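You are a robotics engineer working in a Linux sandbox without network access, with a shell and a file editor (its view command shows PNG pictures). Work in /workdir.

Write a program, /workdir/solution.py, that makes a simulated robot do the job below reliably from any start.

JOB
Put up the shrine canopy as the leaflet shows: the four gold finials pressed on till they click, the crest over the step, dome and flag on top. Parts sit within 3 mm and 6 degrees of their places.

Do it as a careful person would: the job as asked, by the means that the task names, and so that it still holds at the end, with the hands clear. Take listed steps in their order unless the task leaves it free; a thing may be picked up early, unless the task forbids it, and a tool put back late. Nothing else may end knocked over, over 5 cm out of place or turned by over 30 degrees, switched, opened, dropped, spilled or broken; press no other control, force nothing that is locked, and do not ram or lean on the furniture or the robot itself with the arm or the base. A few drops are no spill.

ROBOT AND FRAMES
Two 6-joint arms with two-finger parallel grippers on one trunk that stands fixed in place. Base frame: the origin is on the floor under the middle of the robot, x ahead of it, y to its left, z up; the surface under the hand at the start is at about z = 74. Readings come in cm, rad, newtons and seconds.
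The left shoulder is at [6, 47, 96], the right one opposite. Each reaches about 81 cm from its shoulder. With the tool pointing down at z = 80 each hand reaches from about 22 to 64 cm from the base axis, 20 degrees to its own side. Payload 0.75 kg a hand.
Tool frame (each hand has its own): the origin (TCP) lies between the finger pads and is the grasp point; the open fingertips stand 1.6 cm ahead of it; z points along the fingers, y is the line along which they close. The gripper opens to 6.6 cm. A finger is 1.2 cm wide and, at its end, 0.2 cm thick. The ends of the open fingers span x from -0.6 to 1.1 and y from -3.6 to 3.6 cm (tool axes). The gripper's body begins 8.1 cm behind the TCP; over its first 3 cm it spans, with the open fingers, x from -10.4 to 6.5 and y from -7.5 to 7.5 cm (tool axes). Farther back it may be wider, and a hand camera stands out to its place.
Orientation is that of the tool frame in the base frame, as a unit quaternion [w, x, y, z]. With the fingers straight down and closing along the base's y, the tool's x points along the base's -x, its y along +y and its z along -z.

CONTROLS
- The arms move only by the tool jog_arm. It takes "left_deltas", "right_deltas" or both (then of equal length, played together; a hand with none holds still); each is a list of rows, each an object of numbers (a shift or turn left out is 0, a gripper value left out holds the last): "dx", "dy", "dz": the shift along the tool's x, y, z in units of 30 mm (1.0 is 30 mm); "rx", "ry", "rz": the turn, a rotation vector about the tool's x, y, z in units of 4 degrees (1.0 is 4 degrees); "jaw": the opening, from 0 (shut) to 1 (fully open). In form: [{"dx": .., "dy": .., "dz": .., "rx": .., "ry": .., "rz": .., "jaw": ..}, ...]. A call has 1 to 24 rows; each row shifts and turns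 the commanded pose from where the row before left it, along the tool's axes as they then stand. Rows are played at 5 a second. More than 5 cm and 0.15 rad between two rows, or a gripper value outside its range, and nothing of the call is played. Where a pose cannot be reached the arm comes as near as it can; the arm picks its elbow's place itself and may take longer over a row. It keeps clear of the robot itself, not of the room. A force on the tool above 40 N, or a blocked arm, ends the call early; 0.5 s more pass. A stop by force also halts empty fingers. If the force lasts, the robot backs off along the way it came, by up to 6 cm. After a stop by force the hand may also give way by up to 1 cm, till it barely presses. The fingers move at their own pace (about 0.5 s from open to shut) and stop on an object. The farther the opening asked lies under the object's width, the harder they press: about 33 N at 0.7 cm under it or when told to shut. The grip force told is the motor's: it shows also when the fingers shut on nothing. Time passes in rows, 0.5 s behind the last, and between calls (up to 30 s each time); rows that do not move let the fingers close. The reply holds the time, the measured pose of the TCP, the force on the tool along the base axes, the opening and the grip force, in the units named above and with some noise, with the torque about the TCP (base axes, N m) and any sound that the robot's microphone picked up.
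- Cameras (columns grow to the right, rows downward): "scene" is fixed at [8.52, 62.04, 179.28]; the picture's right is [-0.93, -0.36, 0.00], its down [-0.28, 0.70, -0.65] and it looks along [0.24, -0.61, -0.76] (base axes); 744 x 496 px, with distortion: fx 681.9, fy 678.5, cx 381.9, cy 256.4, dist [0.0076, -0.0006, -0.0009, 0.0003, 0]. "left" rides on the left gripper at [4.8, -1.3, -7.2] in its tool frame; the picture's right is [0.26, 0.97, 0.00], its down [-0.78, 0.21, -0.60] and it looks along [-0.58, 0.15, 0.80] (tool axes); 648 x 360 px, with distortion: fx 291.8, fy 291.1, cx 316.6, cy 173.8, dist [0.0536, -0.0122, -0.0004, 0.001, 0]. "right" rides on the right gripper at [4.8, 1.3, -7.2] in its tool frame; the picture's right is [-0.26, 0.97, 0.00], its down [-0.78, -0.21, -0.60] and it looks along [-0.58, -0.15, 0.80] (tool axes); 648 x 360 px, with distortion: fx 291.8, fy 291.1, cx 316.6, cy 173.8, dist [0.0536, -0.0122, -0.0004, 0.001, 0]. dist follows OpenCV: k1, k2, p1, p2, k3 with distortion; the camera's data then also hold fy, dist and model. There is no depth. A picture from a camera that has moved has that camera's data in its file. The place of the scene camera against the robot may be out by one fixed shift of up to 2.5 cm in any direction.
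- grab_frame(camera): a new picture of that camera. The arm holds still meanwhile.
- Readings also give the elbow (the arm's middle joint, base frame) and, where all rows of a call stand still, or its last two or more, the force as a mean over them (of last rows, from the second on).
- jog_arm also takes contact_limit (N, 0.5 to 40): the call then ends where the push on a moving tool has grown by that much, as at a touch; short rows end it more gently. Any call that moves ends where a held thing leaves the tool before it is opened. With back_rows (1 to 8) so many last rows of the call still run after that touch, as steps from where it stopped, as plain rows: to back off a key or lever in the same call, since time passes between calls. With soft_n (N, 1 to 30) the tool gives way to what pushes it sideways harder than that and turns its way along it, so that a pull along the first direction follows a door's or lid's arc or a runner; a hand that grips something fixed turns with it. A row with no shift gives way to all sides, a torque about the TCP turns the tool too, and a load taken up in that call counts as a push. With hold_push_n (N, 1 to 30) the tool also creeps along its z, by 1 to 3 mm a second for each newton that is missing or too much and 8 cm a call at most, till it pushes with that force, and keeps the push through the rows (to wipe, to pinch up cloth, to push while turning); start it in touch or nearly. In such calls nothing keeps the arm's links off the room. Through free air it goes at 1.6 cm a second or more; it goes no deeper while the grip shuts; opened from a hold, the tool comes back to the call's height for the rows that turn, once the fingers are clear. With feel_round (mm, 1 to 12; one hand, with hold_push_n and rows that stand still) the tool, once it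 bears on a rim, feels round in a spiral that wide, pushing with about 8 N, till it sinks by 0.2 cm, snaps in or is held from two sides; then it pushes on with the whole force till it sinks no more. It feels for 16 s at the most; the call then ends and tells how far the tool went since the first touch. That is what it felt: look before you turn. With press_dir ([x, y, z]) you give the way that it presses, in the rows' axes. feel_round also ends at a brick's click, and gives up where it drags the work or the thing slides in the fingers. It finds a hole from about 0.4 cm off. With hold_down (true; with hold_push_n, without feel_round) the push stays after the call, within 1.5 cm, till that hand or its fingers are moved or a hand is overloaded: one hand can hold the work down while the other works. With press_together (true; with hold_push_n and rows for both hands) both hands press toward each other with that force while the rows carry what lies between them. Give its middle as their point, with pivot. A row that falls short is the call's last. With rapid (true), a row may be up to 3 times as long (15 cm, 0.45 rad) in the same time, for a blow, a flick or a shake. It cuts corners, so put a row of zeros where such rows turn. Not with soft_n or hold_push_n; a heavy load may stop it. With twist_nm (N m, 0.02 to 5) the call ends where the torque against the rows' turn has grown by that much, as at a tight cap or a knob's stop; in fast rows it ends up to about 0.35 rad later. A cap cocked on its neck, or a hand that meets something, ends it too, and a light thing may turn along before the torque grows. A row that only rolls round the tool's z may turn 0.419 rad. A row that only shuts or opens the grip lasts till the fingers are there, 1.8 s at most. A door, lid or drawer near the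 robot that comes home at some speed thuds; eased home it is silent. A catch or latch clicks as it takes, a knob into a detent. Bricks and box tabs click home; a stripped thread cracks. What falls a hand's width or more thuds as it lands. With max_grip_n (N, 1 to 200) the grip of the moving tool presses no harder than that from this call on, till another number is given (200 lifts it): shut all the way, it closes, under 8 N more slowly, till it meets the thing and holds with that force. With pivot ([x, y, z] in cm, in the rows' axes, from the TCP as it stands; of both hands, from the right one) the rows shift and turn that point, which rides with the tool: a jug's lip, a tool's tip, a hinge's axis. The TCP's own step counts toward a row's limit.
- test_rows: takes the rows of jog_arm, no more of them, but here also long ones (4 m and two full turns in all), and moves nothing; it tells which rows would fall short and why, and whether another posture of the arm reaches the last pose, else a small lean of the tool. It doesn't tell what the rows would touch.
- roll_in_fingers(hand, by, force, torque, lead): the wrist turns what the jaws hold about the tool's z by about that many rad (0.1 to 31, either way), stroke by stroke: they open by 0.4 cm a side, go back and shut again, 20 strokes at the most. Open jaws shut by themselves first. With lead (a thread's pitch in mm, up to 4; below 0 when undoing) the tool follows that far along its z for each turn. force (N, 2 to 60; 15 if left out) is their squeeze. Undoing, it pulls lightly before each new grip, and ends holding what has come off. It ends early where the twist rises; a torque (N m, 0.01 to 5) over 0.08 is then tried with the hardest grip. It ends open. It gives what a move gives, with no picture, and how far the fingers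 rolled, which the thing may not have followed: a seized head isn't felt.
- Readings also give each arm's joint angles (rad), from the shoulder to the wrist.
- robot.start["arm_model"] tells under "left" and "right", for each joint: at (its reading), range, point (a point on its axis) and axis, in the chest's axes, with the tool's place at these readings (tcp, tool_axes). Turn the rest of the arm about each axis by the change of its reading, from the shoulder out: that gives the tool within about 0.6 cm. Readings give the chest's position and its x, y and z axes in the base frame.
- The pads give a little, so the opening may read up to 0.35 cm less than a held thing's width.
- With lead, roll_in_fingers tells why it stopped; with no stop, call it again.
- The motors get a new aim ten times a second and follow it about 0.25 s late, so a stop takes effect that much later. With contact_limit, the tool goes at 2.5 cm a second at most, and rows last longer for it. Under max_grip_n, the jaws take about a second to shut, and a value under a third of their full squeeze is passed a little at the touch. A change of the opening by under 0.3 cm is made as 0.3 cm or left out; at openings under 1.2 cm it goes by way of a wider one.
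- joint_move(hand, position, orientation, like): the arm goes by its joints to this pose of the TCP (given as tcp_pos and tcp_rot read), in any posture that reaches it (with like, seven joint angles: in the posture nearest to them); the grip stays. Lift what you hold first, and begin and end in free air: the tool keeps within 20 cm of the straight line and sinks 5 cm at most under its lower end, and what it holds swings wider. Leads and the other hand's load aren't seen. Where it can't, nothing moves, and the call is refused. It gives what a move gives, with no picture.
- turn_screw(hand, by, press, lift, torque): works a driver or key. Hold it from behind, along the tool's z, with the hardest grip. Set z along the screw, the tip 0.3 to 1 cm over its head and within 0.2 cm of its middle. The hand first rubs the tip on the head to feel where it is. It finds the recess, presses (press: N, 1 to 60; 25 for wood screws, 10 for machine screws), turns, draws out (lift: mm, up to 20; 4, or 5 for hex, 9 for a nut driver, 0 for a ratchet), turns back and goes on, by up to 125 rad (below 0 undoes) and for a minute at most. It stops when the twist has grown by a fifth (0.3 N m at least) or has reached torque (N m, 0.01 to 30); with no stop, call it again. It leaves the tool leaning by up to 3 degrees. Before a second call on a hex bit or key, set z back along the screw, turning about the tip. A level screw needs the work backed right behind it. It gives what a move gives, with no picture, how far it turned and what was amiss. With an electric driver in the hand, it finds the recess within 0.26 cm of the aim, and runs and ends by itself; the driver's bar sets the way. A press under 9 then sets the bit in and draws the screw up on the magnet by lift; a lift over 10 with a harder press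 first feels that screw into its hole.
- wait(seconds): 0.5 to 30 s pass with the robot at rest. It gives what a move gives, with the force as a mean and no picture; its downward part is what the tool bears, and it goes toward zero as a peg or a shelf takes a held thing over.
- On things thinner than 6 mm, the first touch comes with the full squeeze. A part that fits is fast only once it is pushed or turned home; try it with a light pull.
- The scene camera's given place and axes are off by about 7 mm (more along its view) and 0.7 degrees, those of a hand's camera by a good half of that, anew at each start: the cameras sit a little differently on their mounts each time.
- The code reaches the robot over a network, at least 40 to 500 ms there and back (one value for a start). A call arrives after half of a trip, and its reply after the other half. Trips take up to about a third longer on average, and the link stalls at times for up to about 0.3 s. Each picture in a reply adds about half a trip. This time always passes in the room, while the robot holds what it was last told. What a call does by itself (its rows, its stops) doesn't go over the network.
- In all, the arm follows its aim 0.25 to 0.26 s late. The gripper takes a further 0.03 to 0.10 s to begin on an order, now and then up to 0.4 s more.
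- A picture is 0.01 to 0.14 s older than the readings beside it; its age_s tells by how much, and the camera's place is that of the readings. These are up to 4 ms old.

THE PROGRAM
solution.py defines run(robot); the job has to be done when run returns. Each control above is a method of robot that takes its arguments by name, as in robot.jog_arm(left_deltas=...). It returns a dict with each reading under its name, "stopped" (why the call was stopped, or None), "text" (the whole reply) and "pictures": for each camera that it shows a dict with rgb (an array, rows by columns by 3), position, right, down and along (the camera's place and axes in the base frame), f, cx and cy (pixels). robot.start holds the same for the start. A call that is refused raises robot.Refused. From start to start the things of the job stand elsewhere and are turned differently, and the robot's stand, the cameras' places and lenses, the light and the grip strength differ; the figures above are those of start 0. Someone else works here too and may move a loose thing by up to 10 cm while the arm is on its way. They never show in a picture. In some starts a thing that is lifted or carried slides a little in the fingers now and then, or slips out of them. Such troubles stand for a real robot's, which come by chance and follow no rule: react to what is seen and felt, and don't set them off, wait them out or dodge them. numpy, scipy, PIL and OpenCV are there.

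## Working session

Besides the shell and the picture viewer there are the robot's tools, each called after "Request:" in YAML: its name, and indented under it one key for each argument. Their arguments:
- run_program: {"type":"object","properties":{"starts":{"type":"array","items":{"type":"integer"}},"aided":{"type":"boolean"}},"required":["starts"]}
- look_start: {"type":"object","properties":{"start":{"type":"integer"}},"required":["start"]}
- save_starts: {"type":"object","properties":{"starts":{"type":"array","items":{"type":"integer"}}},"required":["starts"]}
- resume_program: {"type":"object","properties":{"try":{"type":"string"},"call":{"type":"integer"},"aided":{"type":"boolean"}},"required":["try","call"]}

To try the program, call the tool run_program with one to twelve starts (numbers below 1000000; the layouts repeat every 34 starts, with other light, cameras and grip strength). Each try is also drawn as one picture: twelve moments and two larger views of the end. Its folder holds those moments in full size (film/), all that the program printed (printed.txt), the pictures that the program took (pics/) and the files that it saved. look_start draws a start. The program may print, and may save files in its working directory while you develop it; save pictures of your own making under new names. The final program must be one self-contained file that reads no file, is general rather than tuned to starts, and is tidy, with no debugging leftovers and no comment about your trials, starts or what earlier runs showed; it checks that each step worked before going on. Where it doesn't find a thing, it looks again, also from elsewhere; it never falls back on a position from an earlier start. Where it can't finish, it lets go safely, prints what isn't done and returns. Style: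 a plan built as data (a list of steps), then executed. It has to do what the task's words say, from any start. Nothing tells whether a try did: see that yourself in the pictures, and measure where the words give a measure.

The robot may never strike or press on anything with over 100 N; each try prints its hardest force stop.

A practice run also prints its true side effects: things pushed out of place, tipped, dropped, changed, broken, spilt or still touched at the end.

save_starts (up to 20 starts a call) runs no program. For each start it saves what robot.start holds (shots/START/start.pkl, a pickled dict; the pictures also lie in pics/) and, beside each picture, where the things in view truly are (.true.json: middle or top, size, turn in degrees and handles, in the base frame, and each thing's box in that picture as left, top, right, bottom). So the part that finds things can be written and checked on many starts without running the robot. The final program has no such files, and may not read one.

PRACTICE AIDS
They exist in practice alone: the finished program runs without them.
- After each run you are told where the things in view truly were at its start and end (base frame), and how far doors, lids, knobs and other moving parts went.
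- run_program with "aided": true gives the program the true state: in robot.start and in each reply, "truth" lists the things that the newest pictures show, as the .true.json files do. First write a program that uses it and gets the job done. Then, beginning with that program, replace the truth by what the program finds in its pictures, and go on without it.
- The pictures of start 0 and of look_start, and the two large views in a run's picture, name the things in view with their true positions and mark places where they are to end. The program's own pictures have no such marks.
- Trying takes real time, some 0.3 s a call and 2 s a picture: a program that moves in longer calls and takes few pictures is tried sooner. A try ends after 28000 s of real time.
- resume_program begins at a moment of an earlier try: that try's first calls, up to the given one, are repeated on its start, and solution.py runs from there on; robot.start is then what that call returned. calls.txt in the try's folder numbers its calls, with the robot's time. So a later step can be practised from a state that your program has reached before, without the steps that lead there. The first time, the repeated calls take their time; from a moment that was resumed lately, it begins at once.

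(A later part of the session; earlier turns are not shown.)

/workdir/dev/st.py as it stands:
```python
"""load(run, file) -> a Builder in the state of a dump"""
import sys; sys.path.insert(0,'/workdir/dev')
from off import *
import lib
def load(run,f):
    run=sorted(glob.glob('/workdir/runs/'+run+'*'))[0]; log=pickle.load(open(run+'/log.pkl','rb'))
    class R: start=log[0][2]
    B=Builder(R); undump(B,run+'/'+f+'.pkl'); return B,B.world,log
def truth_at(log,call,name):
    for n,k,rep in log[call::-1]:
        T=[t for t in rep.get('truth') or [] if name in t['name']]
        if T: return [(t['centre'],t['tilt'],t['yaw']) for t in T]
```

Request:
run_program:
  starts: [34,38,40,41,43,44,45,47,48,52,54,55]
  aided: true

```text
start 34: the program ran to its end; ended at 1429 s after 1033 calls; force stops 0; side effects: none; picture: runs/032_start34/film.png
truly, at the start (base frame, cm): canopy plinth middle [39.4, -24.2, 75.4], turned -95.0 degrees; pillar middle [44.6, 16.5, 82.4], turned -77.0 degrees; pillar middle [45.9, 11.1, 82.4], turned -77.0 degrees; pillar middle [47.2, 5.6, 82.4], turned -77.0 degrees; pillar middle [48.5, 0.2, 82.4], turned -77.0 degrees; back screen middle [53.4, 9.9, 80.7], turned -77.0 degrees; side railing middle [37.9, 12.5, 77.2], turned -77.0 degrees; side railing middle [40.6, 0.8, 77.2], turned -77.0 degrees; canopy roof middle [49.5, -51.6, 77.7], turned -94.0 degrees; dome middle [58.7, -28.1, 77.1], turned -80.0 degrees; saffron flag middle [24.1, -63.6, 74.4], turned 11.0 degrees; crest middle [34.6, -57.2, 77.6], turned -94.0 degrees; gold finial middle [30.5, 13.3, 77.7], turned -77.0 degrees; gold finial middle [31.8, 7.8, 77.7], turned -77.0 degrees; gold finial middle [33.1, 2.3, 77.7], turned -77.0 degrees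; gold finial middle [34.3, -3.1, 77.7], turned -77.0 degrees
truly, at the end (base frame, cm): canopy plinth middle [33.2, -19.1, 75.4], turned -91.0 degrees; pillar middle [28.3, -11.7, 83.2], turned -136.0 degrees; pillar middle [28.0, -26.5, 83.2], turned 136.0 degrees; pillar middle [40.1, -11.9, 83.2], turned -107.0 degrees; pillar middle [39.8, -26.7, 83.2], turned -41.0 degrees; back screen middle [40.0, -19.3, 81.5], turned -91.0 degrees; side railing middle [34.3, -11.7, 78.0], turned 179.0 degrees; side railing middle [33.9, -26.5, 78.0], turned 178.0 degrees; canopy roof middle [34.1, -19.3, 90.7], turned -91.0 degrees; dome middle [34.2, -19.2, 94.3], turned -67.0 degrees; saffron flag middle [34.1, -20.6, 99.5], turned -90.0 degrees; crest middle [27.3, -19.2, 91.6], turned -91.0 degrees; gold finial middle [28.3, -11.7, 91.7], turned -105.0 degrees; gold finial middle [28.0, -26.5, 91.7], turned -106.0 degrees; gold finial middle [39.8, -26.7, 91.7], turned -106.0 degrees; gold finial middle [40.1, -11.9, 91.7], turned -105.0 degrees
flag: the flag is not where it was
flag: the flag has shifted in the fingers
The shrine canopy is up.

start 38: the program ran to its end; ended at 1553 s after 1003 calls; force stops 0; side effects: none; picture: runs/032_start38/film.png
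truly, at the start (base frame, cm): canopy plinth middle [55.7, -0.9, 75.4], turned -102.0 degrees; pillar middle [54.2, 36.3, 82.4], turned -77.0 degrees; pillar middle [55.4, 30.9, 82.4], turned -77.0 degrees; pillar middle [56.6, 25.4, 82.4], turned -77.0 degrees; pillar middle [57.8, 19.9, 82.4], turned -77.0 degrees; back screen middle [62.8, 29.7, 80.7], turned -77.0 degrees; side railing middle [47.4, 32.4, 77.2], turned -77.0 degrees; side railing middle [50.0, 20.6, 77.2], turned -77.0 degrees; canopy roof middle [56.0, -33.5, 77.7], turned -95.0 degrees; dome middle [38.8, -6.9, 77.1], turned -20.0 degrees; saffron flag middle [71.5, -15.9, 74.4], turned 82.0 degrees; crest middle [41.0, -39.0, 77.6], turned -95.0 degrees; gold finial middle [40.0, 33.2, 77.7], turned -77.0 degrees; gold finial middle [41.2, 27.7, 77.7], turned -77.0 degrees; gold finial middle [42.5, 22.2, 77.7], turned -77.0 degrees; gold finial middle [43.7, 16.8, 77.7], turned -77.0 degrees
truly, at the end (base frame, cm): canopy plinth middle [40.0, 0.3, 75.4], turned -90.0 degrees; pillar middle [46.8, 7.7, 83.2], turned -116.0 degrees; pillar middle [35.1, -7.1, 83.2], turned -134.0 degrees; pillar middle [35.0, 7.7, 83.2], turned -108.0 degrees; pillar middle [46.9, -7.1, 83.2], turned -166.0 degrees; back screen middle [46.4, 0.3, 81.5], turned -90.0 degrees; side railing middle [40.9, -7.1, 78.0], turned 0.0 degrees; side railing middle [40.9, 7.8, 78.0], turned -180.0 degrees; canopy roof middle [40.9, 0.2, 90.7], turned -90.0 degrees; dome middle [40.9, 0.2, 94.3], turned -110.0 degrees; saffron flag middle [40.9, -1.2, 99.4], turned -88.0 degrees; crest middle [34.0, 0.1, 91.6], turned -90.0 degrees; gold finial middle [46.9, -7.1, 91.7], turned 46.0 degrees; gold finial middle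 [35.0, 7.6, 91.7], turned -89.0 degrees; gold finial middle [46.8, 7.7, 91.7], turned -119.0 degrees; gold finial middle [35.1, -7.1, 91.7], turned -44.0 degrees
The shrine canopy is up.

start 40: the program ran to its end; ended at 1179 s after 921 calls; force stops 0; side effects: none; picture: runs/032_start40/film.png
truly, at the start (base frame, cm): canopy plinth middle [51.2, 2.8, 75.4], turned -90.0 degrees; pillar middle [51.4, 38.6, 82.4], turned -92.0 degrees; pillar middle [51.2, 33.0, 82.4], turned -92.0 degrees; pillar middle [51.0, 27.4, 82.4], turned -92.0 degrees; pillar middle [50.8, 21.8, 82.4], turned -92.0 degrees; back screen middle [58.1, 29.9, 80.7], turned -92.0 degrees; side railing middle [43.8, 36.5, 77.2], turned -92.0 degrees; side railing middle [43.4, 24.5, 77.2], turned -92.0 degrees; canopy roof middle [53.1, -26.5, 77.7], turned -90.0 degrees; dome middle [41.2, -6.3, 76.5], turned -100.0 degrees; saffron flag middle [32.3, 12.2, 74.4], turned 55.0 degrees; crest middle [38.7, -33.3, 77.6], turned -90.0 degrees; gold finial middle [36.9, 39.1, 77.7], turned -92.0 degrees; gold finial middle [36.7, 33.6, 77.7], turned -92.0 degrees; gold finial middle [36.5, 28.0, 77.7], turned -92.0 degrees; gold finial middle [36.3, 22.4, 77.7], turned -92.0 degrees
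truly, at the end (base frame, cm): canopy plinth middle [36.1, 0.2, 75.4], turned -88.0 degrees; pillar middle [31.4, -7.4, 83.2], turned -163.0 degrees; pillar middle [30.9, 7.4, 83.2], turned -133.0 degrees; pillar middle [42.6, 7.9, 83.2], turned -117.0 degrees; pillar middle [43.1, -6.9, 83.2], turned -147.0 degrees; back screen middle [42.9, 0.4, 81.5], turned -88.0 degrees; side railing middle [36.7, 7.6, 78.0], turned 2.0 degrees; side railing middle [37.3, -7.1, 78.0], turned -177.0 degrees; canopy roof middle [37.1, 0.2, 90.7], turned -88.0 degrees; dome middle [37.0, 0.1, 94.3], turned 88.0 degrees; saffron flag middle [37.0, -1.2, 99.4], turned -89.0 degrees; crest middle [30.3, 0.0, 91.6], turned -87.0 degrees; gold finial middle [43.1, -6.9, 91.7], turned -13.0 degrees; gold finial middle [42.6, 7.9, 91.7], turned -117.0 degrees; gold finial middle [30.9, 7.4, 91.7], turned -117.0 degrees; gold finial middle [31.4, -7.4, 91.7], turned -162.0 degrees
The shrine canopy is up.

start 41: the program ran to its end; ended at 1602 s after 1152 calls; force stops 0; side effects: none; picture: runs/032_start41/film.png
truly, at the start (base frame, cm): canopy plinth middle [54.5, -20.3, 75.4], turned -91.0 degrees; pillar middle [56.6, 12.9, 82.4], turned -89.0 degrees; pillar middle [56.7, 7.3, 82.4], turned -89.0 degrees; pillar middle [56.8, 1.7, 82.4], turned -89.0 degrees; pillar middle [56.9, -3.9, 82.4], turned -89.0 degrees; back screen middle [63.8, 4.6, 80.7], turned -89.0 degrees; side railing middle [49.2, 10.3, 77.2], turned -89.0 degrees; side railing middle [49.4, -1.7, 77.2], turned -89.0 degrees; canopy roof middle [57.7, -52.9, 77.7], turned -85.0 degrees; dome middle [39.8, -24.3, 77.1], turned 150.0 degrees; saffron flag middle [36.9, -61.8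, 74.4], turned -40.0 degrees; crest middle [43.9, -60.9, 77.6], turned -85.0 degrees; gold finial middle [42.1, 12.6, 77.7], turned -89.0 degrees; gold finial middle [42.2, 7.0, 77.7], turned -89.0 degrees; gold finial middle [42.3, 1.4, 77.7], turned -89.0 degrees; gold finial middle [42.5, -4.2, 77.7], turned -89.0 degrees
truly, at the end (base frame, cm): canopy plinth middle [40.7, -20.0, 75.4], turned -91.0 degrees; pillar middle [35.9, -12.5, 83.2], turned -123.0 degrees; pillar middle [35.6, -27.2, 83.2], turned -78.0 degrees; pillar middle [47.4, -27.5, 83.2], turned -77.0 degrees; back screen middle [47.5, -20.1, 81.5], turned -91.0 degrees; side railing middle [41.7, -12.7, 78.0], turned 179.0 degrees; side railing middle [41.5, -27.4, 78.0], turned 179.0 degrees; canopy roof middle [41.6, -19.9, 90.7], turned -92.0 degrees; dome middle [41.6, -19.9, 94.3], turned 160.0 degrees; saffron flag middle [41.6, -21.3, 99.4], turned -91.0 degrees; crest middle [34.9, -19.8, 91.6], turned -91.0 degrees; gold finial middle [47.7, -12.7, 91.7], turned -106.0 degrees; gold finial middle [35.6, -27.2, 91.7], turned -105.0 degrees; gold finial middle [47.4, -27.5, 91.7], turned -107.0 degrees; roof board middle [52.7, -53.4, 75.0], turned -85.0 degrees
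back screen: the screen is not where it was
The shrine canopy is up.

start 43: the program ran to its end; ended at 1132 s after 955 calls; force stops 0; side effects: none; picture: runs/032_start43/film.png
truly, at the start (base frame, cm): canopy plinth middle [48.9, -11.8, 75.4], turned -99.0 degrees; pillar middle [52.2, 28.6, 82.4], turned -87.0 degrees; pillar middle [52.4, 23.0, 82.4], turned -87.0 degrees; pillar middle [52.7, 17.4, 82.4], turned -87.0 degrees; pillar middle [53.0, 11.8, 82.4], turned -87.0 degrees; back screen middle [59.6, 20.6, 80.7], turned -87.0 degrees; side railing middle [44.8, 25.8, 77.2], turned -87.0 degrees; side railing middle [45.4, 13.8, 77.2], turned -87.0 degrees; canopy roof middle [53.9, -39.1, 77.7], turned -97.0 degrees; dome middle [32.1, -17.4, 77.1], turned -125.0 degrees; saffron flag middle [34.6, -4.1, 74.4], turned 10.0 degrees; crest middle [38.6, -43.8, 77.6], turned -97.0 degrees; gold finial middle [37.7, 27.8, 77.7], turned -87.0 degrees; gold finial middle [38.0, 22.2, 77.7], turned -87.0 degrees; gold finial middle [38.3, 16.6, 77.7], turned -87.0 degrees; gold finial middle [38.5, 11.1, 77.7], turned -87.0 degrees
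truly, at the end (base frame, cm): canopy plinth middle [37.0, -3.6, 75.4], turned -91.0 degrees; pillar middle [43.8, 3.7, 83.2], turned -119.0 degrees; pillar middle [31.9, -11.0, 83.2], turned -134.0 degrees; pillar middle [32.0, 3.8, 83.2], turned -121.0 degrees; pillar middle [43.7, -11.1, 83.2], turned -168.0 degrees; back screen middle [43.7, -3.7, 81.5], turned -91.0 degrees; side railing middle [37.9, -11.0, 78.0], turned 179.0 degrees; side railing middle [38.0, 3.8, 78.0], turned 179.0 degrees; canopy roof middle [37.8, -3.7, 90.7], turned -90.0 degrees; dome middle [37.8, -3.7, 94.3], turned -101.0 degrees; saffron flag middle [37.9, -5.1, 99.5], turned -89.0 degrees; crest middle [31.0, -3.8, 91.6], turned -90.0 degrees; gold finial middle [43.7, -11.0, 91.7], turned 60.0 degrees; gold finial middle [32.0, 3.8, 91.7], turned -120.0 degrees; gold finial middle [43.8, 3.7, 91.7], turned -60.0 degrees; gold finial middle [31.9, -11.0, 91.7], turned -45.0 degrees
The shrine canopy is up.

start 44: the program ran to its end; ended at 1319 s after 966 calls; force stops 0; side effects: none; picture: runs/032_start44/film.png
truly, at the start (base frame, cm): canopy plinth middle [57.5, 1.5, 75.4], turned -102.0 degrees; pillar middle [61.1, 40.4, 82.4], turned -87.0 degrees; pillar middle [61.4, 34.8, 82.4], turned -87.0 degrees; pillar middle [61.7, 29.2, 82.4], turned -87.0 degrees; pillar middle [61.9, 23.6, 82.4], turned -87.0 degrees; back screen middle [68.5, 32.3, 80.7], turned -87.0 degrees; side railing middle [53.8, 37.6, 77.2], turned -87.0 degrees; side railing middle [54.3, 25.6, 77.2], turned -87.0 degrees; canopy roof middle [62.0, -26.5, 77.7], turned -90.0 degrees; dome middle [43.1, -49.2, 77.1], turned -109.0 degrees; saffron flag middle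 [42.6, 0.5, 74.4], turned -22.0 degrees; crest middle [47.5, -33.1, 77.6], turned -90.0 degrees; gold finial middle [46.7, 39.7, 77.7], turned -87.0 degrees; gold finial middle [46.9, 34.1, 77.7], turned -87.0 degrees; gold finial middle [47.2, 28.5, 77.7], turned -87.0 degrees; gold finial middle [47.4, 22.9, 77.7], turned -87.0 degrees
truly, at the end (base frame, cm): canopy plinth middle [45.3, 0.2, 75.4], turned -88.0 degrees; pillar middle [40.6, -7.4, 83.2], turned -133.0 degrees; pillar middle [52.3, -7.0, 83.2], turned -162.0 degrees; back screen middle [52.1, 0.4, 81.5], turned -88.0 degrees; side railing middle [46.3, -7.2, 78.8], turned -177.0 degrees; canopy roof middle [46.1, 0.1, 90.7], turned -88.0 degrees; dome middle [46.1, 0.1, 94.3], turned 48.0 degrees; saffron flag middle [46.1, -1.3, 99.4], turned -88.0 degrees; crest middle [39.3, -0.2, 91.6], turned -88.0 degrees; gold finial middle [52.3, -7.0, 91.7], turned 47.0 degrees; gold finial middle [40.0, 7.4, 91.7], turned -147.0 degrees; gold finial middle [51.8, 7.8, 91.7], turned -72.0 degrees; gold finial middle [40.6, -7.4, 91.7], turned 167.0 degrees
The shrine canopy is up.

start 45: the program ran to its end; ended at 1494 s after 884 calls; force stops 0; side effects: none; picture: runs/032_start45/film.png
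truly, at the start (base frame, cm): canopy plinth middle [49.7, -5.8, 75.4], turned -68.0 degrees; pillar middle [53.6, 33.3, 82.4], turned -100.0 degrees; pillar middle [52.7, 27.8, 82.4], turned -100.0 degrees; pillar middle [51.8, 22.3, 82.4], turned -100.0 degrees; pillar middle [50.8, 16.7, 82.4], turned -100.0 degrees; back screen middle [59.1, 23.9, 80.7], turned -100.0 degrees; side railing middle [45.8, 32.2, 77.2], turned -100.0 degrees; side railing middle [43.8, 20.4, 77.2], turned -100.0 degrees; canopy roof middle [53.7, -33.1, 77.7], turned -94.0 degrees; dome middle [32.3, -11.1, 77.1], turned 174.0 degrees; saffron flag middle [28.0, -24.7, 74.4], turned 92.0 degrees; crest middle [38.7, -38.7, 77.6], turned -94.0 degrees; gold finial middle [39.3, 35.7, 77.7], turned -100.0 degrees; gold finial middle [38.4, 30.2, 77.7], turned -100.0 degrees; gold finial middle [37.5, 24.7, 77.7], turned -100.0 degrees; gold finial middle [36.5, 19.2, 77.7], turned -100.0 degrees
truly, at the end (base frame, cm): canopy plinth middle [36.6, 0.4, 75.4], turned -91.0 degrees; pillar middle [43.4, -7.1, 83.2], turned -151.0 degrees; pillar middle [31.6, -6.9, 83.2], turned -121.0 degrees; pillar middle [31.8, 7.9, 83.2], turned -122.0 degrees; back screen middle [43.5, 0.3, 81.5], turned -91.0 degrees; side railing middle [37.4, -7.0, 78.0], turned 0.0 degrees; side railing middle [37.6, 7.8, 78.0], turned 179.0 degrees; canopy roof middle [37.6, 0.4, 90.7], turned -91.0 degrees; dome middle [37.6, 0.4, 94.3], turned -41.0 degrees; saffron flag middle [37.6, -1.0, 99.4], turned -89.0 degrees; crest middle [30.8, 0.5, 91.6], turned -91.0 degrees; gold finial middle [43.4, -7.1, 91.7], turned -30.0 degrees; gold finial middle [43.6, 7.7, 91.7], turned -166.0 degrees; gold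 finial middle [31.8, 7.8, 91.7], turned -120.0 degrees; gold finial middle [31.6, -6.9, 91.7], turned -76.0 degrees; roof board middle [48.5, -32.8, 75.0], turned -94.0 degrees
The shrine canopy is up.

start 47: the program ran to its end; ended at 1508 s after 927 calls; force stops 0; side effects: none; picture: runs/032_start47/film.png
truly, at the start (base frame, cm): canopy plinth middle [51.1, -11.3, 75.4], turned -91.0 degrees; pillar middle [53.7, 22.7, 82.4], turned -101.0 degrees; pillar middle [52.7, 17.2, 82.4], turned -101.0 degrees; pillar middle [51.6, 11.7, 82.4], turned -101.0 degrees; pillar middle [50.5, 6.2, 82.4], turned -101.0 degrees; back screen middle [59.0, 13.1, 80.7], turned -101.0 degrees; side railing middle [45.9, 21.7, 77.2], turned -101.0 degrees; side railing middle [43.6, 9.9, 77.2], turned -101.0 degrees; canopy roof middle [53.2, -43.5, 77.7], turned -98.0 degrees; dome middle [39.8, -33.6, 77.9], turned -98.0 degrees; saffron flag middle [33.9, -14.2, 74.4], turned -155.0 degrees; crest middle [37.9, -48.1, 77.6], turned -98.0 degrees; gold finial middle [39.5, 25.4, 77.7], turned -101.0 degrees; gold finial middle [38.4, 19.9, 77.7], turned -101.0 degrees; gold finial middle [37.4, 14.4, 77.7], turned -101.0 degrees; gold finial middle [36.3, 8.9, 77.7], turned -101.0 degrees
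truly, at the end (base frame, cm): canopy plinth middle [36.6, -7.8, 75.4], turned -91.0 degrees; pillar middle [31.6, -15.2, 83.2], turned -44.0 degrees; pillar middle [31.6, -0.4, 83.2], turned -121.0 degrees; pillar middle [43.4, -15.3, 83.2], turned 166.0 degrees; back screen middle [43.4, -7.9, 81.5], turned -91.0 degrees; side railing middle [37.6, -0.5, 78.0], turned -1.0 degrees; side railing middle [37.4, -15.3, 78.0], turned 180.0 degrees; canopy roof middle [37.5, -7.9, 90.7], turned -90.0 degrees; dome middle [37.5, -8.0, 94.3], turned -68.0 degrees; saffron flag middle [37.5, -9.4, 99.5], turned -87.0 degrees; crest middle [30.7, -8.0, 91.6], turned -90.0 degrees; gold finial middle [31.6, -15.2, 91.7], turned -136.0 degrees; gold finial middle [31.6, -0.5, 91.7], turned -120.0 degrees; gold finial middle [43.4, -0.5, 91.7], turned -135.0 degrees; roof board middle [48.2, -42.8, 75.0], turned -98.0 degrees
The shrine canopy is up.

start 48: the program ran to its end; ended at 1111 s after 913 calls; force stops 0; side effects: none; picture: runs/032_start48/film.png
truly, at the start (base frame, cm): canopy plinth middle [50.7, -20.5, 75.4], turned -89.0 degrees; pillar middle [51.0, 21.4, 82.4], turned -81.0 degrees; pillar middle [51.9, 15.9, 82.4], turned -81.0 degrees; pillar middle [52.7, 10.4, 82.4], turned -81.0 degrees; pillar middle [53.6, 4.8, 82.4], turned -81.0 degrees; back screen middle [59.2, 14.2, 80.7], turned -81.0 degrees; side railing middle [44.0, 17.9, 77.2], turned -81.0 degrees; side railing middle [45.8, 6.0, 77.2], turned -81.0 degrees; canopy roof middle [53.7, -49.9, 77.7], turned -99.0 degrees; dome middle [33.0, -23.2, 77.1], turned -84.0 degrees; saffron flag middle [27.4, -62.3, 74.5], turned -88.0 degrees; crest middle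 [38.4, -54.1, 77.6], turned -99.0 degrees; gold finial middle [36.7, 19.2, 77.7], turned -81.0 degrees; gold finial middle [37.5, 13.6, 77.7], turned -81.0 degrees; gold finial middle [38.4, 8.1, 77.7], turned -81.0 degrees; gold finial middle [39.3, 2.6, 77.7], turned -81.0 degrees
truly, at the end (base frame, cm): canopy plinth middle [36.8, -12.7, 75.4], turned -90.0 degrees; pillar middle [31.9, -5.2, 83.2], turned -106.0 degrees; pillar middle [31.7, -20.0, 83.2], turned -179.0 degrees; pillar middle [43.6, -20.0, 83.2], turned 148.0 degrees; back screen middle [43.6, -12.7, 81.5], turned -90.0 degrees; side railing middle [37.7, -5.3, 78.0], turned 0.0 degrees; side railing middle [37.7, -20.1, 78.0], turned -180.0 degrees; canopy roof middle [37.7, -12.6, 90.7], turned -90.0 degrees; dome middle [37.7, -12.5, 94.3], turned -70.0 degrees; saffron flag middle [37.7, -13.9, 99.4], turned -89.0 degrees; crest middle [30.9, -12.5, 91.6], turned -90.0 degrees; gold finial middle [31.9, -5.2, 91.7], turned -134.0 degrees; gold finial middle [31.7, -20.0, 91.7], turned 164.0 degrees; gold finial middle [43.6, -20.0, 91.7], turned -74.0 degrees; gold finial middle [43.6, -5.2, 91.7], turned -59.0 degrees; roof board middle [48.7, -49.1, 75.0], turned -99.0 degrees
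The shrine canopy is up.

start 52: the program ran to its end; ended at 1498 s after 970 calls; force stops 0; side effects: none; picture: runs/032_start52/film.png
truly, at the start (base frame, cm): canopy plinth middle [43.3, 2.9, 75.4], turned -87.0 degrees; pillar middle [45.9, 40.9, 82.4], turned -87.0 degrees; pillar middle [46.3, 35.3, 82.4], turned -87.0 degrees; pillar middle [46.6, 29.7, 82.4], turned -87.0 degrees; pillar middle [46.9, 24.1, 82.4], turned -87.0 degrees; back screen middle [53.4, 32.9, 80.7], turned -87.0 degrees; side railing middle [38.6, 38.0, 77.2], turned -87.0 degrees; side railing middle [39.3, 26.1, 77.2], turned -87.0 degrees; canopy roof middle [50.1, -27.0, 77.7], turned -87.0 degrees; dome middle [33.7, -11.9, 77.1], turned -87.0 degrees; saffron flag middle [56.1, -9.7, 74.4], turned 81.0 degrees; crest middle [35.9, -34.3, 77.6], turned -87.0 degrees; gold finial middle [31.5, 40.0, 77.7], turned -87.0 degrees; gold finial middle [31.8, 34.4, 77.7], turned -87.0 degrees; gold finial middle [32.1, 28.9, 77.7], turned -87.0 degrees; gold finial middle [32.4, 23.3, 77.7], turned -87.0 degrees
truly, at the end (base frame, cm): canopy plinth middle [32.1, 0.1, 75.4], turned -89.0 degrees; pillar middle [27.2, -7.5, 83.2], turned -134.0 degrees; pillar middle [27.0, 7.3, 83.2], turned -132.0 degrees; pillar middle [39.0, -7.3, 83.2], turned -149.0 degrees; back screen middle [38.9, 0.1, 81.5], turned -90.0 degrees; side railing middle [33.0, 7.5, 78.0], turned 1.0 degrees; side railing middle [33.1, -7.3, 78.0], turned -179.0 degrees; canopy roof middle [33.0, 0.0, 90.7], turned -89.0 degrees; dome middle [33.0, -0.1, 94.3], turned -172.0 degrees; saffron flag middle [33.0, -1.4, 99.4], turned -88.0 degrees; crest middle [26.2, -0.2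, 91.6], turned -90.0 degrees; gold finial middle [39.0, -7.3, 91.7], turned 60.0 degrees; gold finial middle [38.8, 7.5, 91.7], turned -103.0 degrees; gold finial middle [27.0, 7.3, 91.7], turned -103.0 degrees; gold finial middle [27.2, -7.5, 91.7], turned -44.0 degrees; pillar board middle [42.4, 32.3, 75.3], turned -87.0 degrees
get the dome out of the way: the right arm cannot follow a straight line there
The shrine canopy is up.

start 54: the program ran to its end; ended at 1380 s after 872 calls; force stops 0; side effects: none; picture: runs/032_start54/film.png
truly, at the start (base frame, cm): canopy plinth middle [49.3, -10.4, 75.4], turned -76.0 degrees; pillar middle [56.9, 28.1, 82.4], turned -91.0 degrees; pillar middle [56.8, 22.5, 82.4], turned -91.0 degrees; pillar middle [56.8, 16.9, 82.4], turned -91.0 degrees; pillar middle [56.7, 11.3, 82.4], turned -91.0 degrees; back screen middle [63.8, 19.7, 80.7], turned -91.0 degrees; side railing middle [49.3, 25.8, 77.2], turned -91.0 degrees; side railing middle [49.2, 13.8, 77.2], turned -91.0 degrees; canopy roof middle [58.6, -39.1, 77.7], turned -89.0 degrees; dome middle [34.6, -29.5, 77.1], turned 48.0 degrees; saffron flag middle [65.2, -16.5, 74.4], turned -165.0 degrees; crest middle [44.3, -46.0, 77.6], turned -89.0 degrees; gold finial middle [42.4, 28.3, 77.7], turned -91.0 degrees; gold finial middle [42.3, 22.7, 77.7], turned -91.0 degrees; gold finial middle [42.3, 17.1, 77.7], turned -91.0 degrees; gold finial middle [42.2, 11.5, 77.7], turned -91.0 degrees
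truly, at the end (base frame, cm): canopy plinth middle [41.4, -3.7, 75.4], turned -90.0 degrees; pillar middle [36.4, -11.1, 83.2], turned -121.0 degrees; pillar middle [48.2, -11.0, 83.2], turned -150.0 degrees; back screen middle [48.2, -3.7, 81.5], turned -90.0 degrees; side railing middle [42.3, -11.0, 78.0], turned 180.0 degrees; canopy roof middle [42.3, -3.6, 90.7], turned -90.0 degrees; dome middle [42.4, -3.6, 94.3], turned 124.0 degrees; saffron flag middle [42.3, -5.0, 99.4], turned -90.0 degrees; crest middle [35.6, -3.6, 91.6], turned -90.0 degrees; gold finial middle [48.2, -11.0, 91.7], turned 29.0 degrees; gold finial middle [36.4, 3.7, 91.7], turned -135.0 degrees; gold finial middle [48.2, 3.8, 91.7], turned -91.0 degrees; gold finial middle [36.4, -11.1, 91.7], turned -59.0 degrees; roof board middle [53.6, -39.2, 75.0], turned -89.0 degrees
The shrine canopy is up.

start 55: the program ran to its end; ended at 1066 s after 843 calls; force stops 0; side effects: none; picture: runs/032_start55/film.png
truly, at the start (base frame, cm): canopy plinth middle [46.2, -2.0, 75.4], turned -96.0 degrees; pillar middle [51.1, 34.6, 82.4], turned -90.0 degrees; pillar middle [51.1, 29.0, 82.4], turned -90.0 degrees; pillar middle [51.1, 23.4, 82.4], turned -90.0 degrees; pillar middle [51.1, 17.8, 82.4], turned -90.0 degrees; back screen middle [58.1, 26.2, 80.7], turned -90.0 degrees; side railing middle [43.6, 32.3, 77.2], turned -90.0 degrees; side railing middle [43.6, 20.3, 77.2], turned -90.0 degrees; canopy roof middle [50.6, -34.3, 77.7], turned -95.0 degrees; dome middle [41.3, -18.1, 77.1], turned -8.0 degrees; saffron flag middle [62.2, -11.9, 74.4], turned 25.0 degrees; crest middle [35.5, -39.6, 77.6], turned -95.0 degrees; gold finial middle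 [36.6, 34.7, 77.7], turned -90.0 degrees; gold finial middle [36.6, 29.1, 77.7], turned -90.0 degrees; gold finial middle [36.6, 23.5, 77.7], turned -90.0 degrees; gold finial middle [36.6, 17.9, 77.7], turned -90.0 degrees
truly, at the end (base frame, cm): canopy plinth middle [34.2, 0.2, 75.4], turned -90.0 degrees; pillar middle [41.1, -7.2, 83.2], turned -147.0 degrees; pillar middle [29.3, -7.3, 83.2], turned -119.0 degrees; pillar middle [29.1, 7.5, 83.2], turned -117.0 degrees; side railing middle [35.1, -7.2, 78.0], turned 0.0 degrees; canopy roof middle [35.0, 0.1, 90.7], turned -89.0 degrees; dome middle [35.0, 0.1, 94.3], turned 15.0 degrees; saffron flag middle [35.1, -1.2, 99.5], turned -87.0 degrees; crest middle [28.3, -0.1, 91.6], turned -89.0 degrees; gold finial middle [41.1, -7.2, 91.7], turned -14.0 degrees; gold finial middle [40.9, 7.6, 91.7], turned -89.0 degrees; gold finial middle [29.1, 7.5, 91.7], turned -119.0 degrees; gold finial middle [29.3, -7.3, 91.7], turned -74.0 degrees; roof board middle [45.6, -33.9, 75.0], turned -95.0 degrees; pillar board middle [47.1, 26.3, 75.3], turned -90.0 degrees
The shrine canopy is up.
```

```bash
cd /workdir; python3 dev/sum.py 032; awk '/== right railing/,/== back right pillar/' runs/032_start44/log.txt | cut -c1-200 | grep -v "close [25]"
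```

```text
## 032_start34 1033 END t 1429.0 cpu 290 bad,flagyaw (['pillar[  0.1 -11.8   0. ]'], 1.0)
    897 the flag is not where it was | fetch take pick reach_for @ flag
    921 the flag has shifted in the fingers | seat run approach @ flag
## 032_start38 1003 END t 1553.2 cpu 308 bad,flagyaw (['screen[ 0.  -0.4  0. ]'], 2.0)
## 032_start40 921 END t 1179.1 cpu 253 bad,flagyaw ([], -1.0)
## 032_start41 1152 END t 1602.0 cpu 334 bad,flagyaw ([], 0.0)
    280 the screen is not where it was | seat run lower measure insist @ back screen
## 032_start43 955 END t 1132.4 cpu 249 bad,flagyaw (['crest[ 0.3 -0.1  0. ]'], 2.0)
## 032_start44 966 END t 1319.1 cpu 284 bad,flagyaw (['railing[ 0.  -0.2  0.8]'], 0.0)
## 032_start45 884 END t 1493.7 cpu 298 bad,flagyaw (['pillar[-0.  11.9  0. ]'], 2.0)
## 032_start47 927 END t 1507.5 cpu 337 bad,flagyaw (['crest[0.3 0.  0. ]'], 4.0)
## 032_start48 913 END t 1111.2 cpu 257 bad,flagyaw ([], 1.0)
## 032_start52 970 END t 1497.5 cpu 348 bad,flagyaw ([], 1.0)
    174 the right arm cannot follow a straight line there | clear_way bring seat run enter glide glide @ get the dome out of the way
## 032_start54 872 END t 1379.3 cpu 240 bad,flagyaw ([], 0.0)
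## 032_start55 843 END t 1066.2 cpu 284 bad,flagyaw (['crest[ 0.3 -0.   0. ]'], 3.0)
 241 == right railing t 375.4 cpu 146
 241 railing left 74 cost 7.5 45.0 [-3.01  0.    2.81]
 250       close 0 0 [-0.   -0.    2.07] [2.7, 2.1, 3.7]
 251       close 0 1 [ 0.05 -0.15 -0.02] [-2.9, -0.4, 4.0]
 252       close 0 2 [ 0.12 -0.19 -0.1 ] [-7.2, 0.1, 4.2]
 268 REFUSED joint_move it found no way there; nothing moved
 277       close 0 0 [-0.01 -0.13  1.93] [-6.1, -5.7, -0.2]
 278       close 0 1 [-0.1  -0.1   0.13] [-5.6, -6.4, 3.4]
 279       close 0 2 [-0.17  0.05 -0.05] [-7.2, -6.8, 3.3]
 290 REFUSED joint_move it found no way there; nothing moved
 300    tip [0.12 0.03 3.12] rot [0.66 4.46 0.41] [-4.1, -6.6, 2.4] 13/17 61/72 86/99 119/137 [([46.3, -7.2, 82.7], 5)]
 303    tip [-0.39  0.04  1.09] rot [0.51 7.13 0.01] [1.1, 0.5, 4.1] 8/14 58/86 86/96 98/118 [([46.7, -7.2, 80.8], 7)]
 309    tip [-0.31  0.08 -0.69] rot [ 1.12  7.14 -0.08] [-5.1, -7.8, 4.2] 5/10 53/73 58/68 65/81 [([46.6, -7.2, 79.1], 7)]
 312    tip [-0.31 -0.04 -0.66] rot [ 0.9   7.16 -0.31] [2.4, 1.6, 1.9] 6/10 48/73 52/62 68/92 [([46.6, -7.2, 79.1], 7)]
 315    tip [-0.08 -0.03 -0.87] rot [ 1.05  7.74 -0.04] [6.7, 7.9, 0.4] 7/10 49/70 55/65 67/91 [([46.3, -7.2, 78.9], 7)]
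 318    tip [-0.09 -0.03 -0.87] rot [1.06 7.96 0.35] [7.2, 5.8, 0.1] 8/12 47/71 57/71 64/90 [([46.3, -7.2, 78.9], 7)]
 321    tip [ 0.05  0.06 -0.71] rot [0.1 0.6 0.4] [-3.0, -3.1, -0.7] 10/10 48/64 38/47 65/79 [([46.5, -7.3, 78.7], 1)]
 324    tip [ 0.06 -0.01 -1.29] rot [ 0.25 -0.38  0.02] [-7.4, -10.4, 6.1] 5/13 48/60 36/42 68/86 [([46.5, -7.3, 78.1], 1)]
 329    seated [-0.03  0.03  0.02  0.78 -0.46 -0.59] 41/47 66/83 [([46.6, -7.3, 78.0], 0)]
 338    confirm railing [True, True]
 338 == left railing t 496.2 cpu 158
 338 railing left 67 cost 2.2 16.0 [ 3.3  -0.    4.31]
 346       close 0 0 [-0.01 -0.04  2.04] [4.1, -3.0, 4.0]
 347       close 0 1 [0.1  0.11 0.03] [4.5, -2.0, 3.6]
 348       close 0 2 [-0.06  0.07 -0.16] [-0.1, -1.1, 2.8]
 359    tip [-0.04 -0.01  3.22] rot [-0.08  6.73  0.06] [6.5, -9.3, -3.3] 18/18 49/59 108/128 49/49 [([45.9, 7.5, 83.0], 7)]
 362    tip [-0.27  0.12  1.27] rot [ 0.11  6.83 -0.03] [0.9, -3.1, 4.5] 18/18 21/42 67/97 36/36 [([46.1, 7.4, 81.0], 7)]
 367    tip [-0.37 -0.01 -0.58] rot [-0.04  7.36  0.02] [0.7, -2.6, 4.9] 9/9 24/38 23/43 16/19 [([46.2, 7.6, 79.2], 7)]
 370    tip [-0.1  -0.1  -0.91] rot [-0.37  7.33 -0.11] [5.3, -6.9, 2.4] 9/9 26/38 22/41 7/7 [([45.9, 7.6, 78.9], 7)]
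 373    tip [-0.1  -0.12 -0.93] rot [-0.53  7.45 -0.17] [5.6, -7.1, 2.8] 9/9 25/38 23/40 7/7 [([45.9, 7.6, 78.9], 7)]
 376    tip [-0.03 -0.13 -1.07] rot [-0.68  7.33 -0.13] [9.8, -11.4, 1.4] 9/10 27/38 23/41 8/8 [([45.7, 7.7, 78.7], 7)]
 379    tip [ 0.03 -0.13 -0.77] rot [-0.12  0.7  -0.16] [-9.6, 11.8, 2.0] 11/14 23/36 27/41 9/10 [([46.0, 7.7, 78.7], 1)]
 382    tip [ 0.02 -0.04 -1.39] rot [-0.7  -0.11 -0.19] [-10.4, 13.7, 5.8] 10/11 23/36 23/36 8/8 [([46.0, 7.6, 78.0], 0)]
 387    seated [-0.06  0.02 -0.02 -0.46  0.16 -0.02] 22/22 46/67 [([46.1, 7.6, 78.0], 0)]
 393    confirm railing [True, True]
 393 == back right pillar t 566.1 cpu 176
```

```bash
cd /workdir && cat dev/tr.py; python3 - <<'E'
import pickle,numpy as np
log=pickle.load(open('runs/032_start44/log.pkl','rb')); last=None
for i,(n,k,rep) in enumerate(log):
    for t in rep.get('truth') or []:
        if 'railing' in t['name'] and abs(t['centre'][1]+7.2)<2 and i>325:
            v=(t['centre'][2],t['tilt'])
            if v!=last: print(i,n,t['centre'],t['tilt'],t['yaw'])
            last=v
E
awk '/== back right pillar/,/== roof/' runs/032_start44/log.txt | cut -c1-160 | grep -v "close [250]"
```

```text
"""tr.py run name from to: model against truth for a thing"""
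import sys; sys.path.insert(0,'/workdir/dev')
from st import *
run=sorted(glob.glob('/workdir/runs/'+sys.argv[1]+'*'))[0]; name=sys.argv[2]; a,b=int(sys.argv[3]),int(sys.argv[4])
log,S,F=snaps(run); SS={s['call']:s for s in S}
for c in range(a,min(b+1,len(log))):
    n,k,rep=log[c]
    if c in SS:
        s=SS[c]; T=[t for t in rep.get('truth') or [] if name in t['name']]
        cs=SHAPES[name].corners; mid=(cs.min(0)+cs.max(0))/2
        M=[(apply(p,[mid])[0],p,seen) for nn,p,seen in s['things'] if nn==name]
        if len(sys.argv)>5: M=[M[int(sys.argv[5])]]
        m,p,seen=M[0]
        t=min(T,key=lambda t:norm(t['centre']-m)) if T else None
        print(c,'look',s['hand'][0],'model',m,int(round(57.3*lean_of(p))),seen,'true',t and (t['centre'],t['tilt'],t['yaw']))
    elif 'refused' in rep: pass
    elif n!='wait':
        h=k.get('hand') or [x for x in HANDS if x+'_deltas' in k][0]
        rows=k.get(h+'_deltas',[]); jaw=[r['jaw'] for r in rows if 'jaw' in r]
        print(c,n[:5],h[0],'jaw%.2f'%(6.6*jaw[0]) if jaw else '',rep[h+'_tcp_pos'],rep[h+'_finger_gap'],rep[h+'_contact_force'],lib.tail(rep)[:60])
326 jog_arm [46.6, -7.3, 78.0] 0 -179.0
407 joint_move [46.8, -7.1, 78.7] 10 -179.0
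408 wait [46.8, -7.1, 78.8] 10 -178.0
410 joint_move [46.8, -7.1, 78.9] 12 -179.0
414 jog_arm [46.2, -7.2, 78.8] 11 -177.0
 393 == back right pillar t 566.1 cpu 176
 393 pillar left 109 cost 3.1 45.0 [ 0.   0.  11.8]
 413    tip [ 0.43 -0.34  3.73] rot [-1.27 -2.24  0.22] [-8.7, 9.5, 2.6] 71/77 83/97 0/0 174/264 [([52.2, -6.8, 88.3], 3)]
 416    tip [-0.61  0.27  0.94] rot [ 1.66  2.79 -0.17] [10.9, -11.8, 1.4] 70/78 85/92 6/6 168/240 [([52.6, -6.9, 85.5], 3)]
 422    tip [-0.01 -0.02 -0.6 ] rot [ 1.13  2.64 -0.87] [-11.8, 15.4, 1.0] 68/78 73/79 15/16 140/221 [([52.0, -6.9, 84.0], 3)]
 425    tip [ 0.06 -0.03 -1.37] rot [-0.14  0.09 -0.52] [-15.5, 18.6, 0.7] 66/78 69/82 15/16 137/212 [([52.3, -7.0, 83.2], 0)]
 430    seated [ 0.   -0.02  0.04  0.01 -0.09  0.  ] 68/73 115/128 [([52.3, -7.0, 83.2], 0)]
 430 == back left pillar t 619.1 cpu 183
 430 pillar left 53 cost 1.2 15.0 [ 0.   0.  11.8]
 453    tip [-0.16 -0.1   2.79] rot [-0.22  0.39 -0.54] [-0.3, 0.2, 1.9] 75/100 86/94 71/108 242/315 [([51.8, 7.9, 87.4], 1)]
 456    tip [ 0.03 -0.11  1.27] rot [-0.14 -0.05 -0.48] [4.4, -2.9, 4.0] 78/102 74/85 69/123 249/315 [([51.8, 7.8, 85.8], 0)]
 462    tip [-0.    0.01 -0.48] rot [-0.69  0.21 -0.7 ] [-9.2, 6.8, 0.8] 73/88 64/71 68/115 233/311 [([52.0, 7.7, 84.1], 1)]
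 465    tip [-0.08 -0.05 -1.34] rot [-0.49  0.04 -0.54] [20.1, -16.1, -1.1] 75/90 59/65 50/106 229/305 [([51.9, 7.9, 83.3], 0)]
 470    seated [-0.07 -0.05  0.   -0.48 -0.15 -0.  ] 64/71 79/89 [([51.9, 7.9, 83.2], 0)]
 470 == front right pillar t 666.6 cpu 188
 470 pillar left 68 cost 1.4 30.0 [ 0.   0.  11.8]
 496    tip [ 0.05 -0.12  2.9 ] rot [ 0.4   0.02 -0.24] [-6.9, 11.0, -0.4] 71/74 101/110 166/201 179/299 [([40.4, -7.3, 87.5], 1)]
 499    tip [ 0.15 -0.08  1.04] rot [ 0.13 -0.1  -0.19] [2.0, -4.1, 5.4] 73/76 88/97 157/183 172/283 [([40.4, -7.4, 85.6], 0)]
 505    tip [-0.04  0.05 -0.52] rot [-0.29  0.06 -0.35] [2.4, -4.2, 5.4] 72/77 68/82 138/184 170/275 [([40.6, -7.4, 84.1], 0)]
 508    tip [-0.04  0.01 -1.31] rot [-0.2  -0.19 -0.24] [2.6, -4.1, 4.5] 67/75 83/92 131/183 154/260 [([40.6, -7.3, 83.3], 0)]
 513    seated [-0.01  0.06  0.02  0.02 -0.07  0.  ] 68/79 111/121 [([40.6, -7.3, 83.2], 0)]
 513 == front left pillar t 717.9 cpu 193
 513 pillar left 66 cost 0.8 15.0 [ 0.   0.  11.8]
 540    tip [-0.16 -0.29  2.63] rot [-0.33  0.37 -0.11] [-1.1, 1.7, 1.9] 76/100 44/66 179/244 107/175 [([40.0, 7.6, 87.2], 1)]
 543    tip [-0.01 -0.04  1.21] rot [-0.24  0.22 -0.36] [1.9, -2.6, 4.7] 76/100 55/73 184/257 113/162 [([40.1, 7.4, 85.8], 0)]
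 549    tip [ 0.03 -0.02 -0.49] rot [-0.04  0.11 -0.2 ] [2.9, -2.1, 4.8] 74/103 57/75 147/208 83/149 [([40.1, 7.4, 84.1], 0)]
 552    tip [ 0.06  0.   -1.38] rot [-0.02  0.08 -0.15] [-0.5, -1.1, 6.0] 79/104 74/88 133/193 93/146 [([40.1, 7.4, 83.2], 0)]
 557    seated [-0.01 -0.04  0.03  0.14 -0.14  0.  ] 55/74 80/98 [([40.1, 7.4, 83.2], 0)]
 557 == roof t 770.5 cpu 198
```

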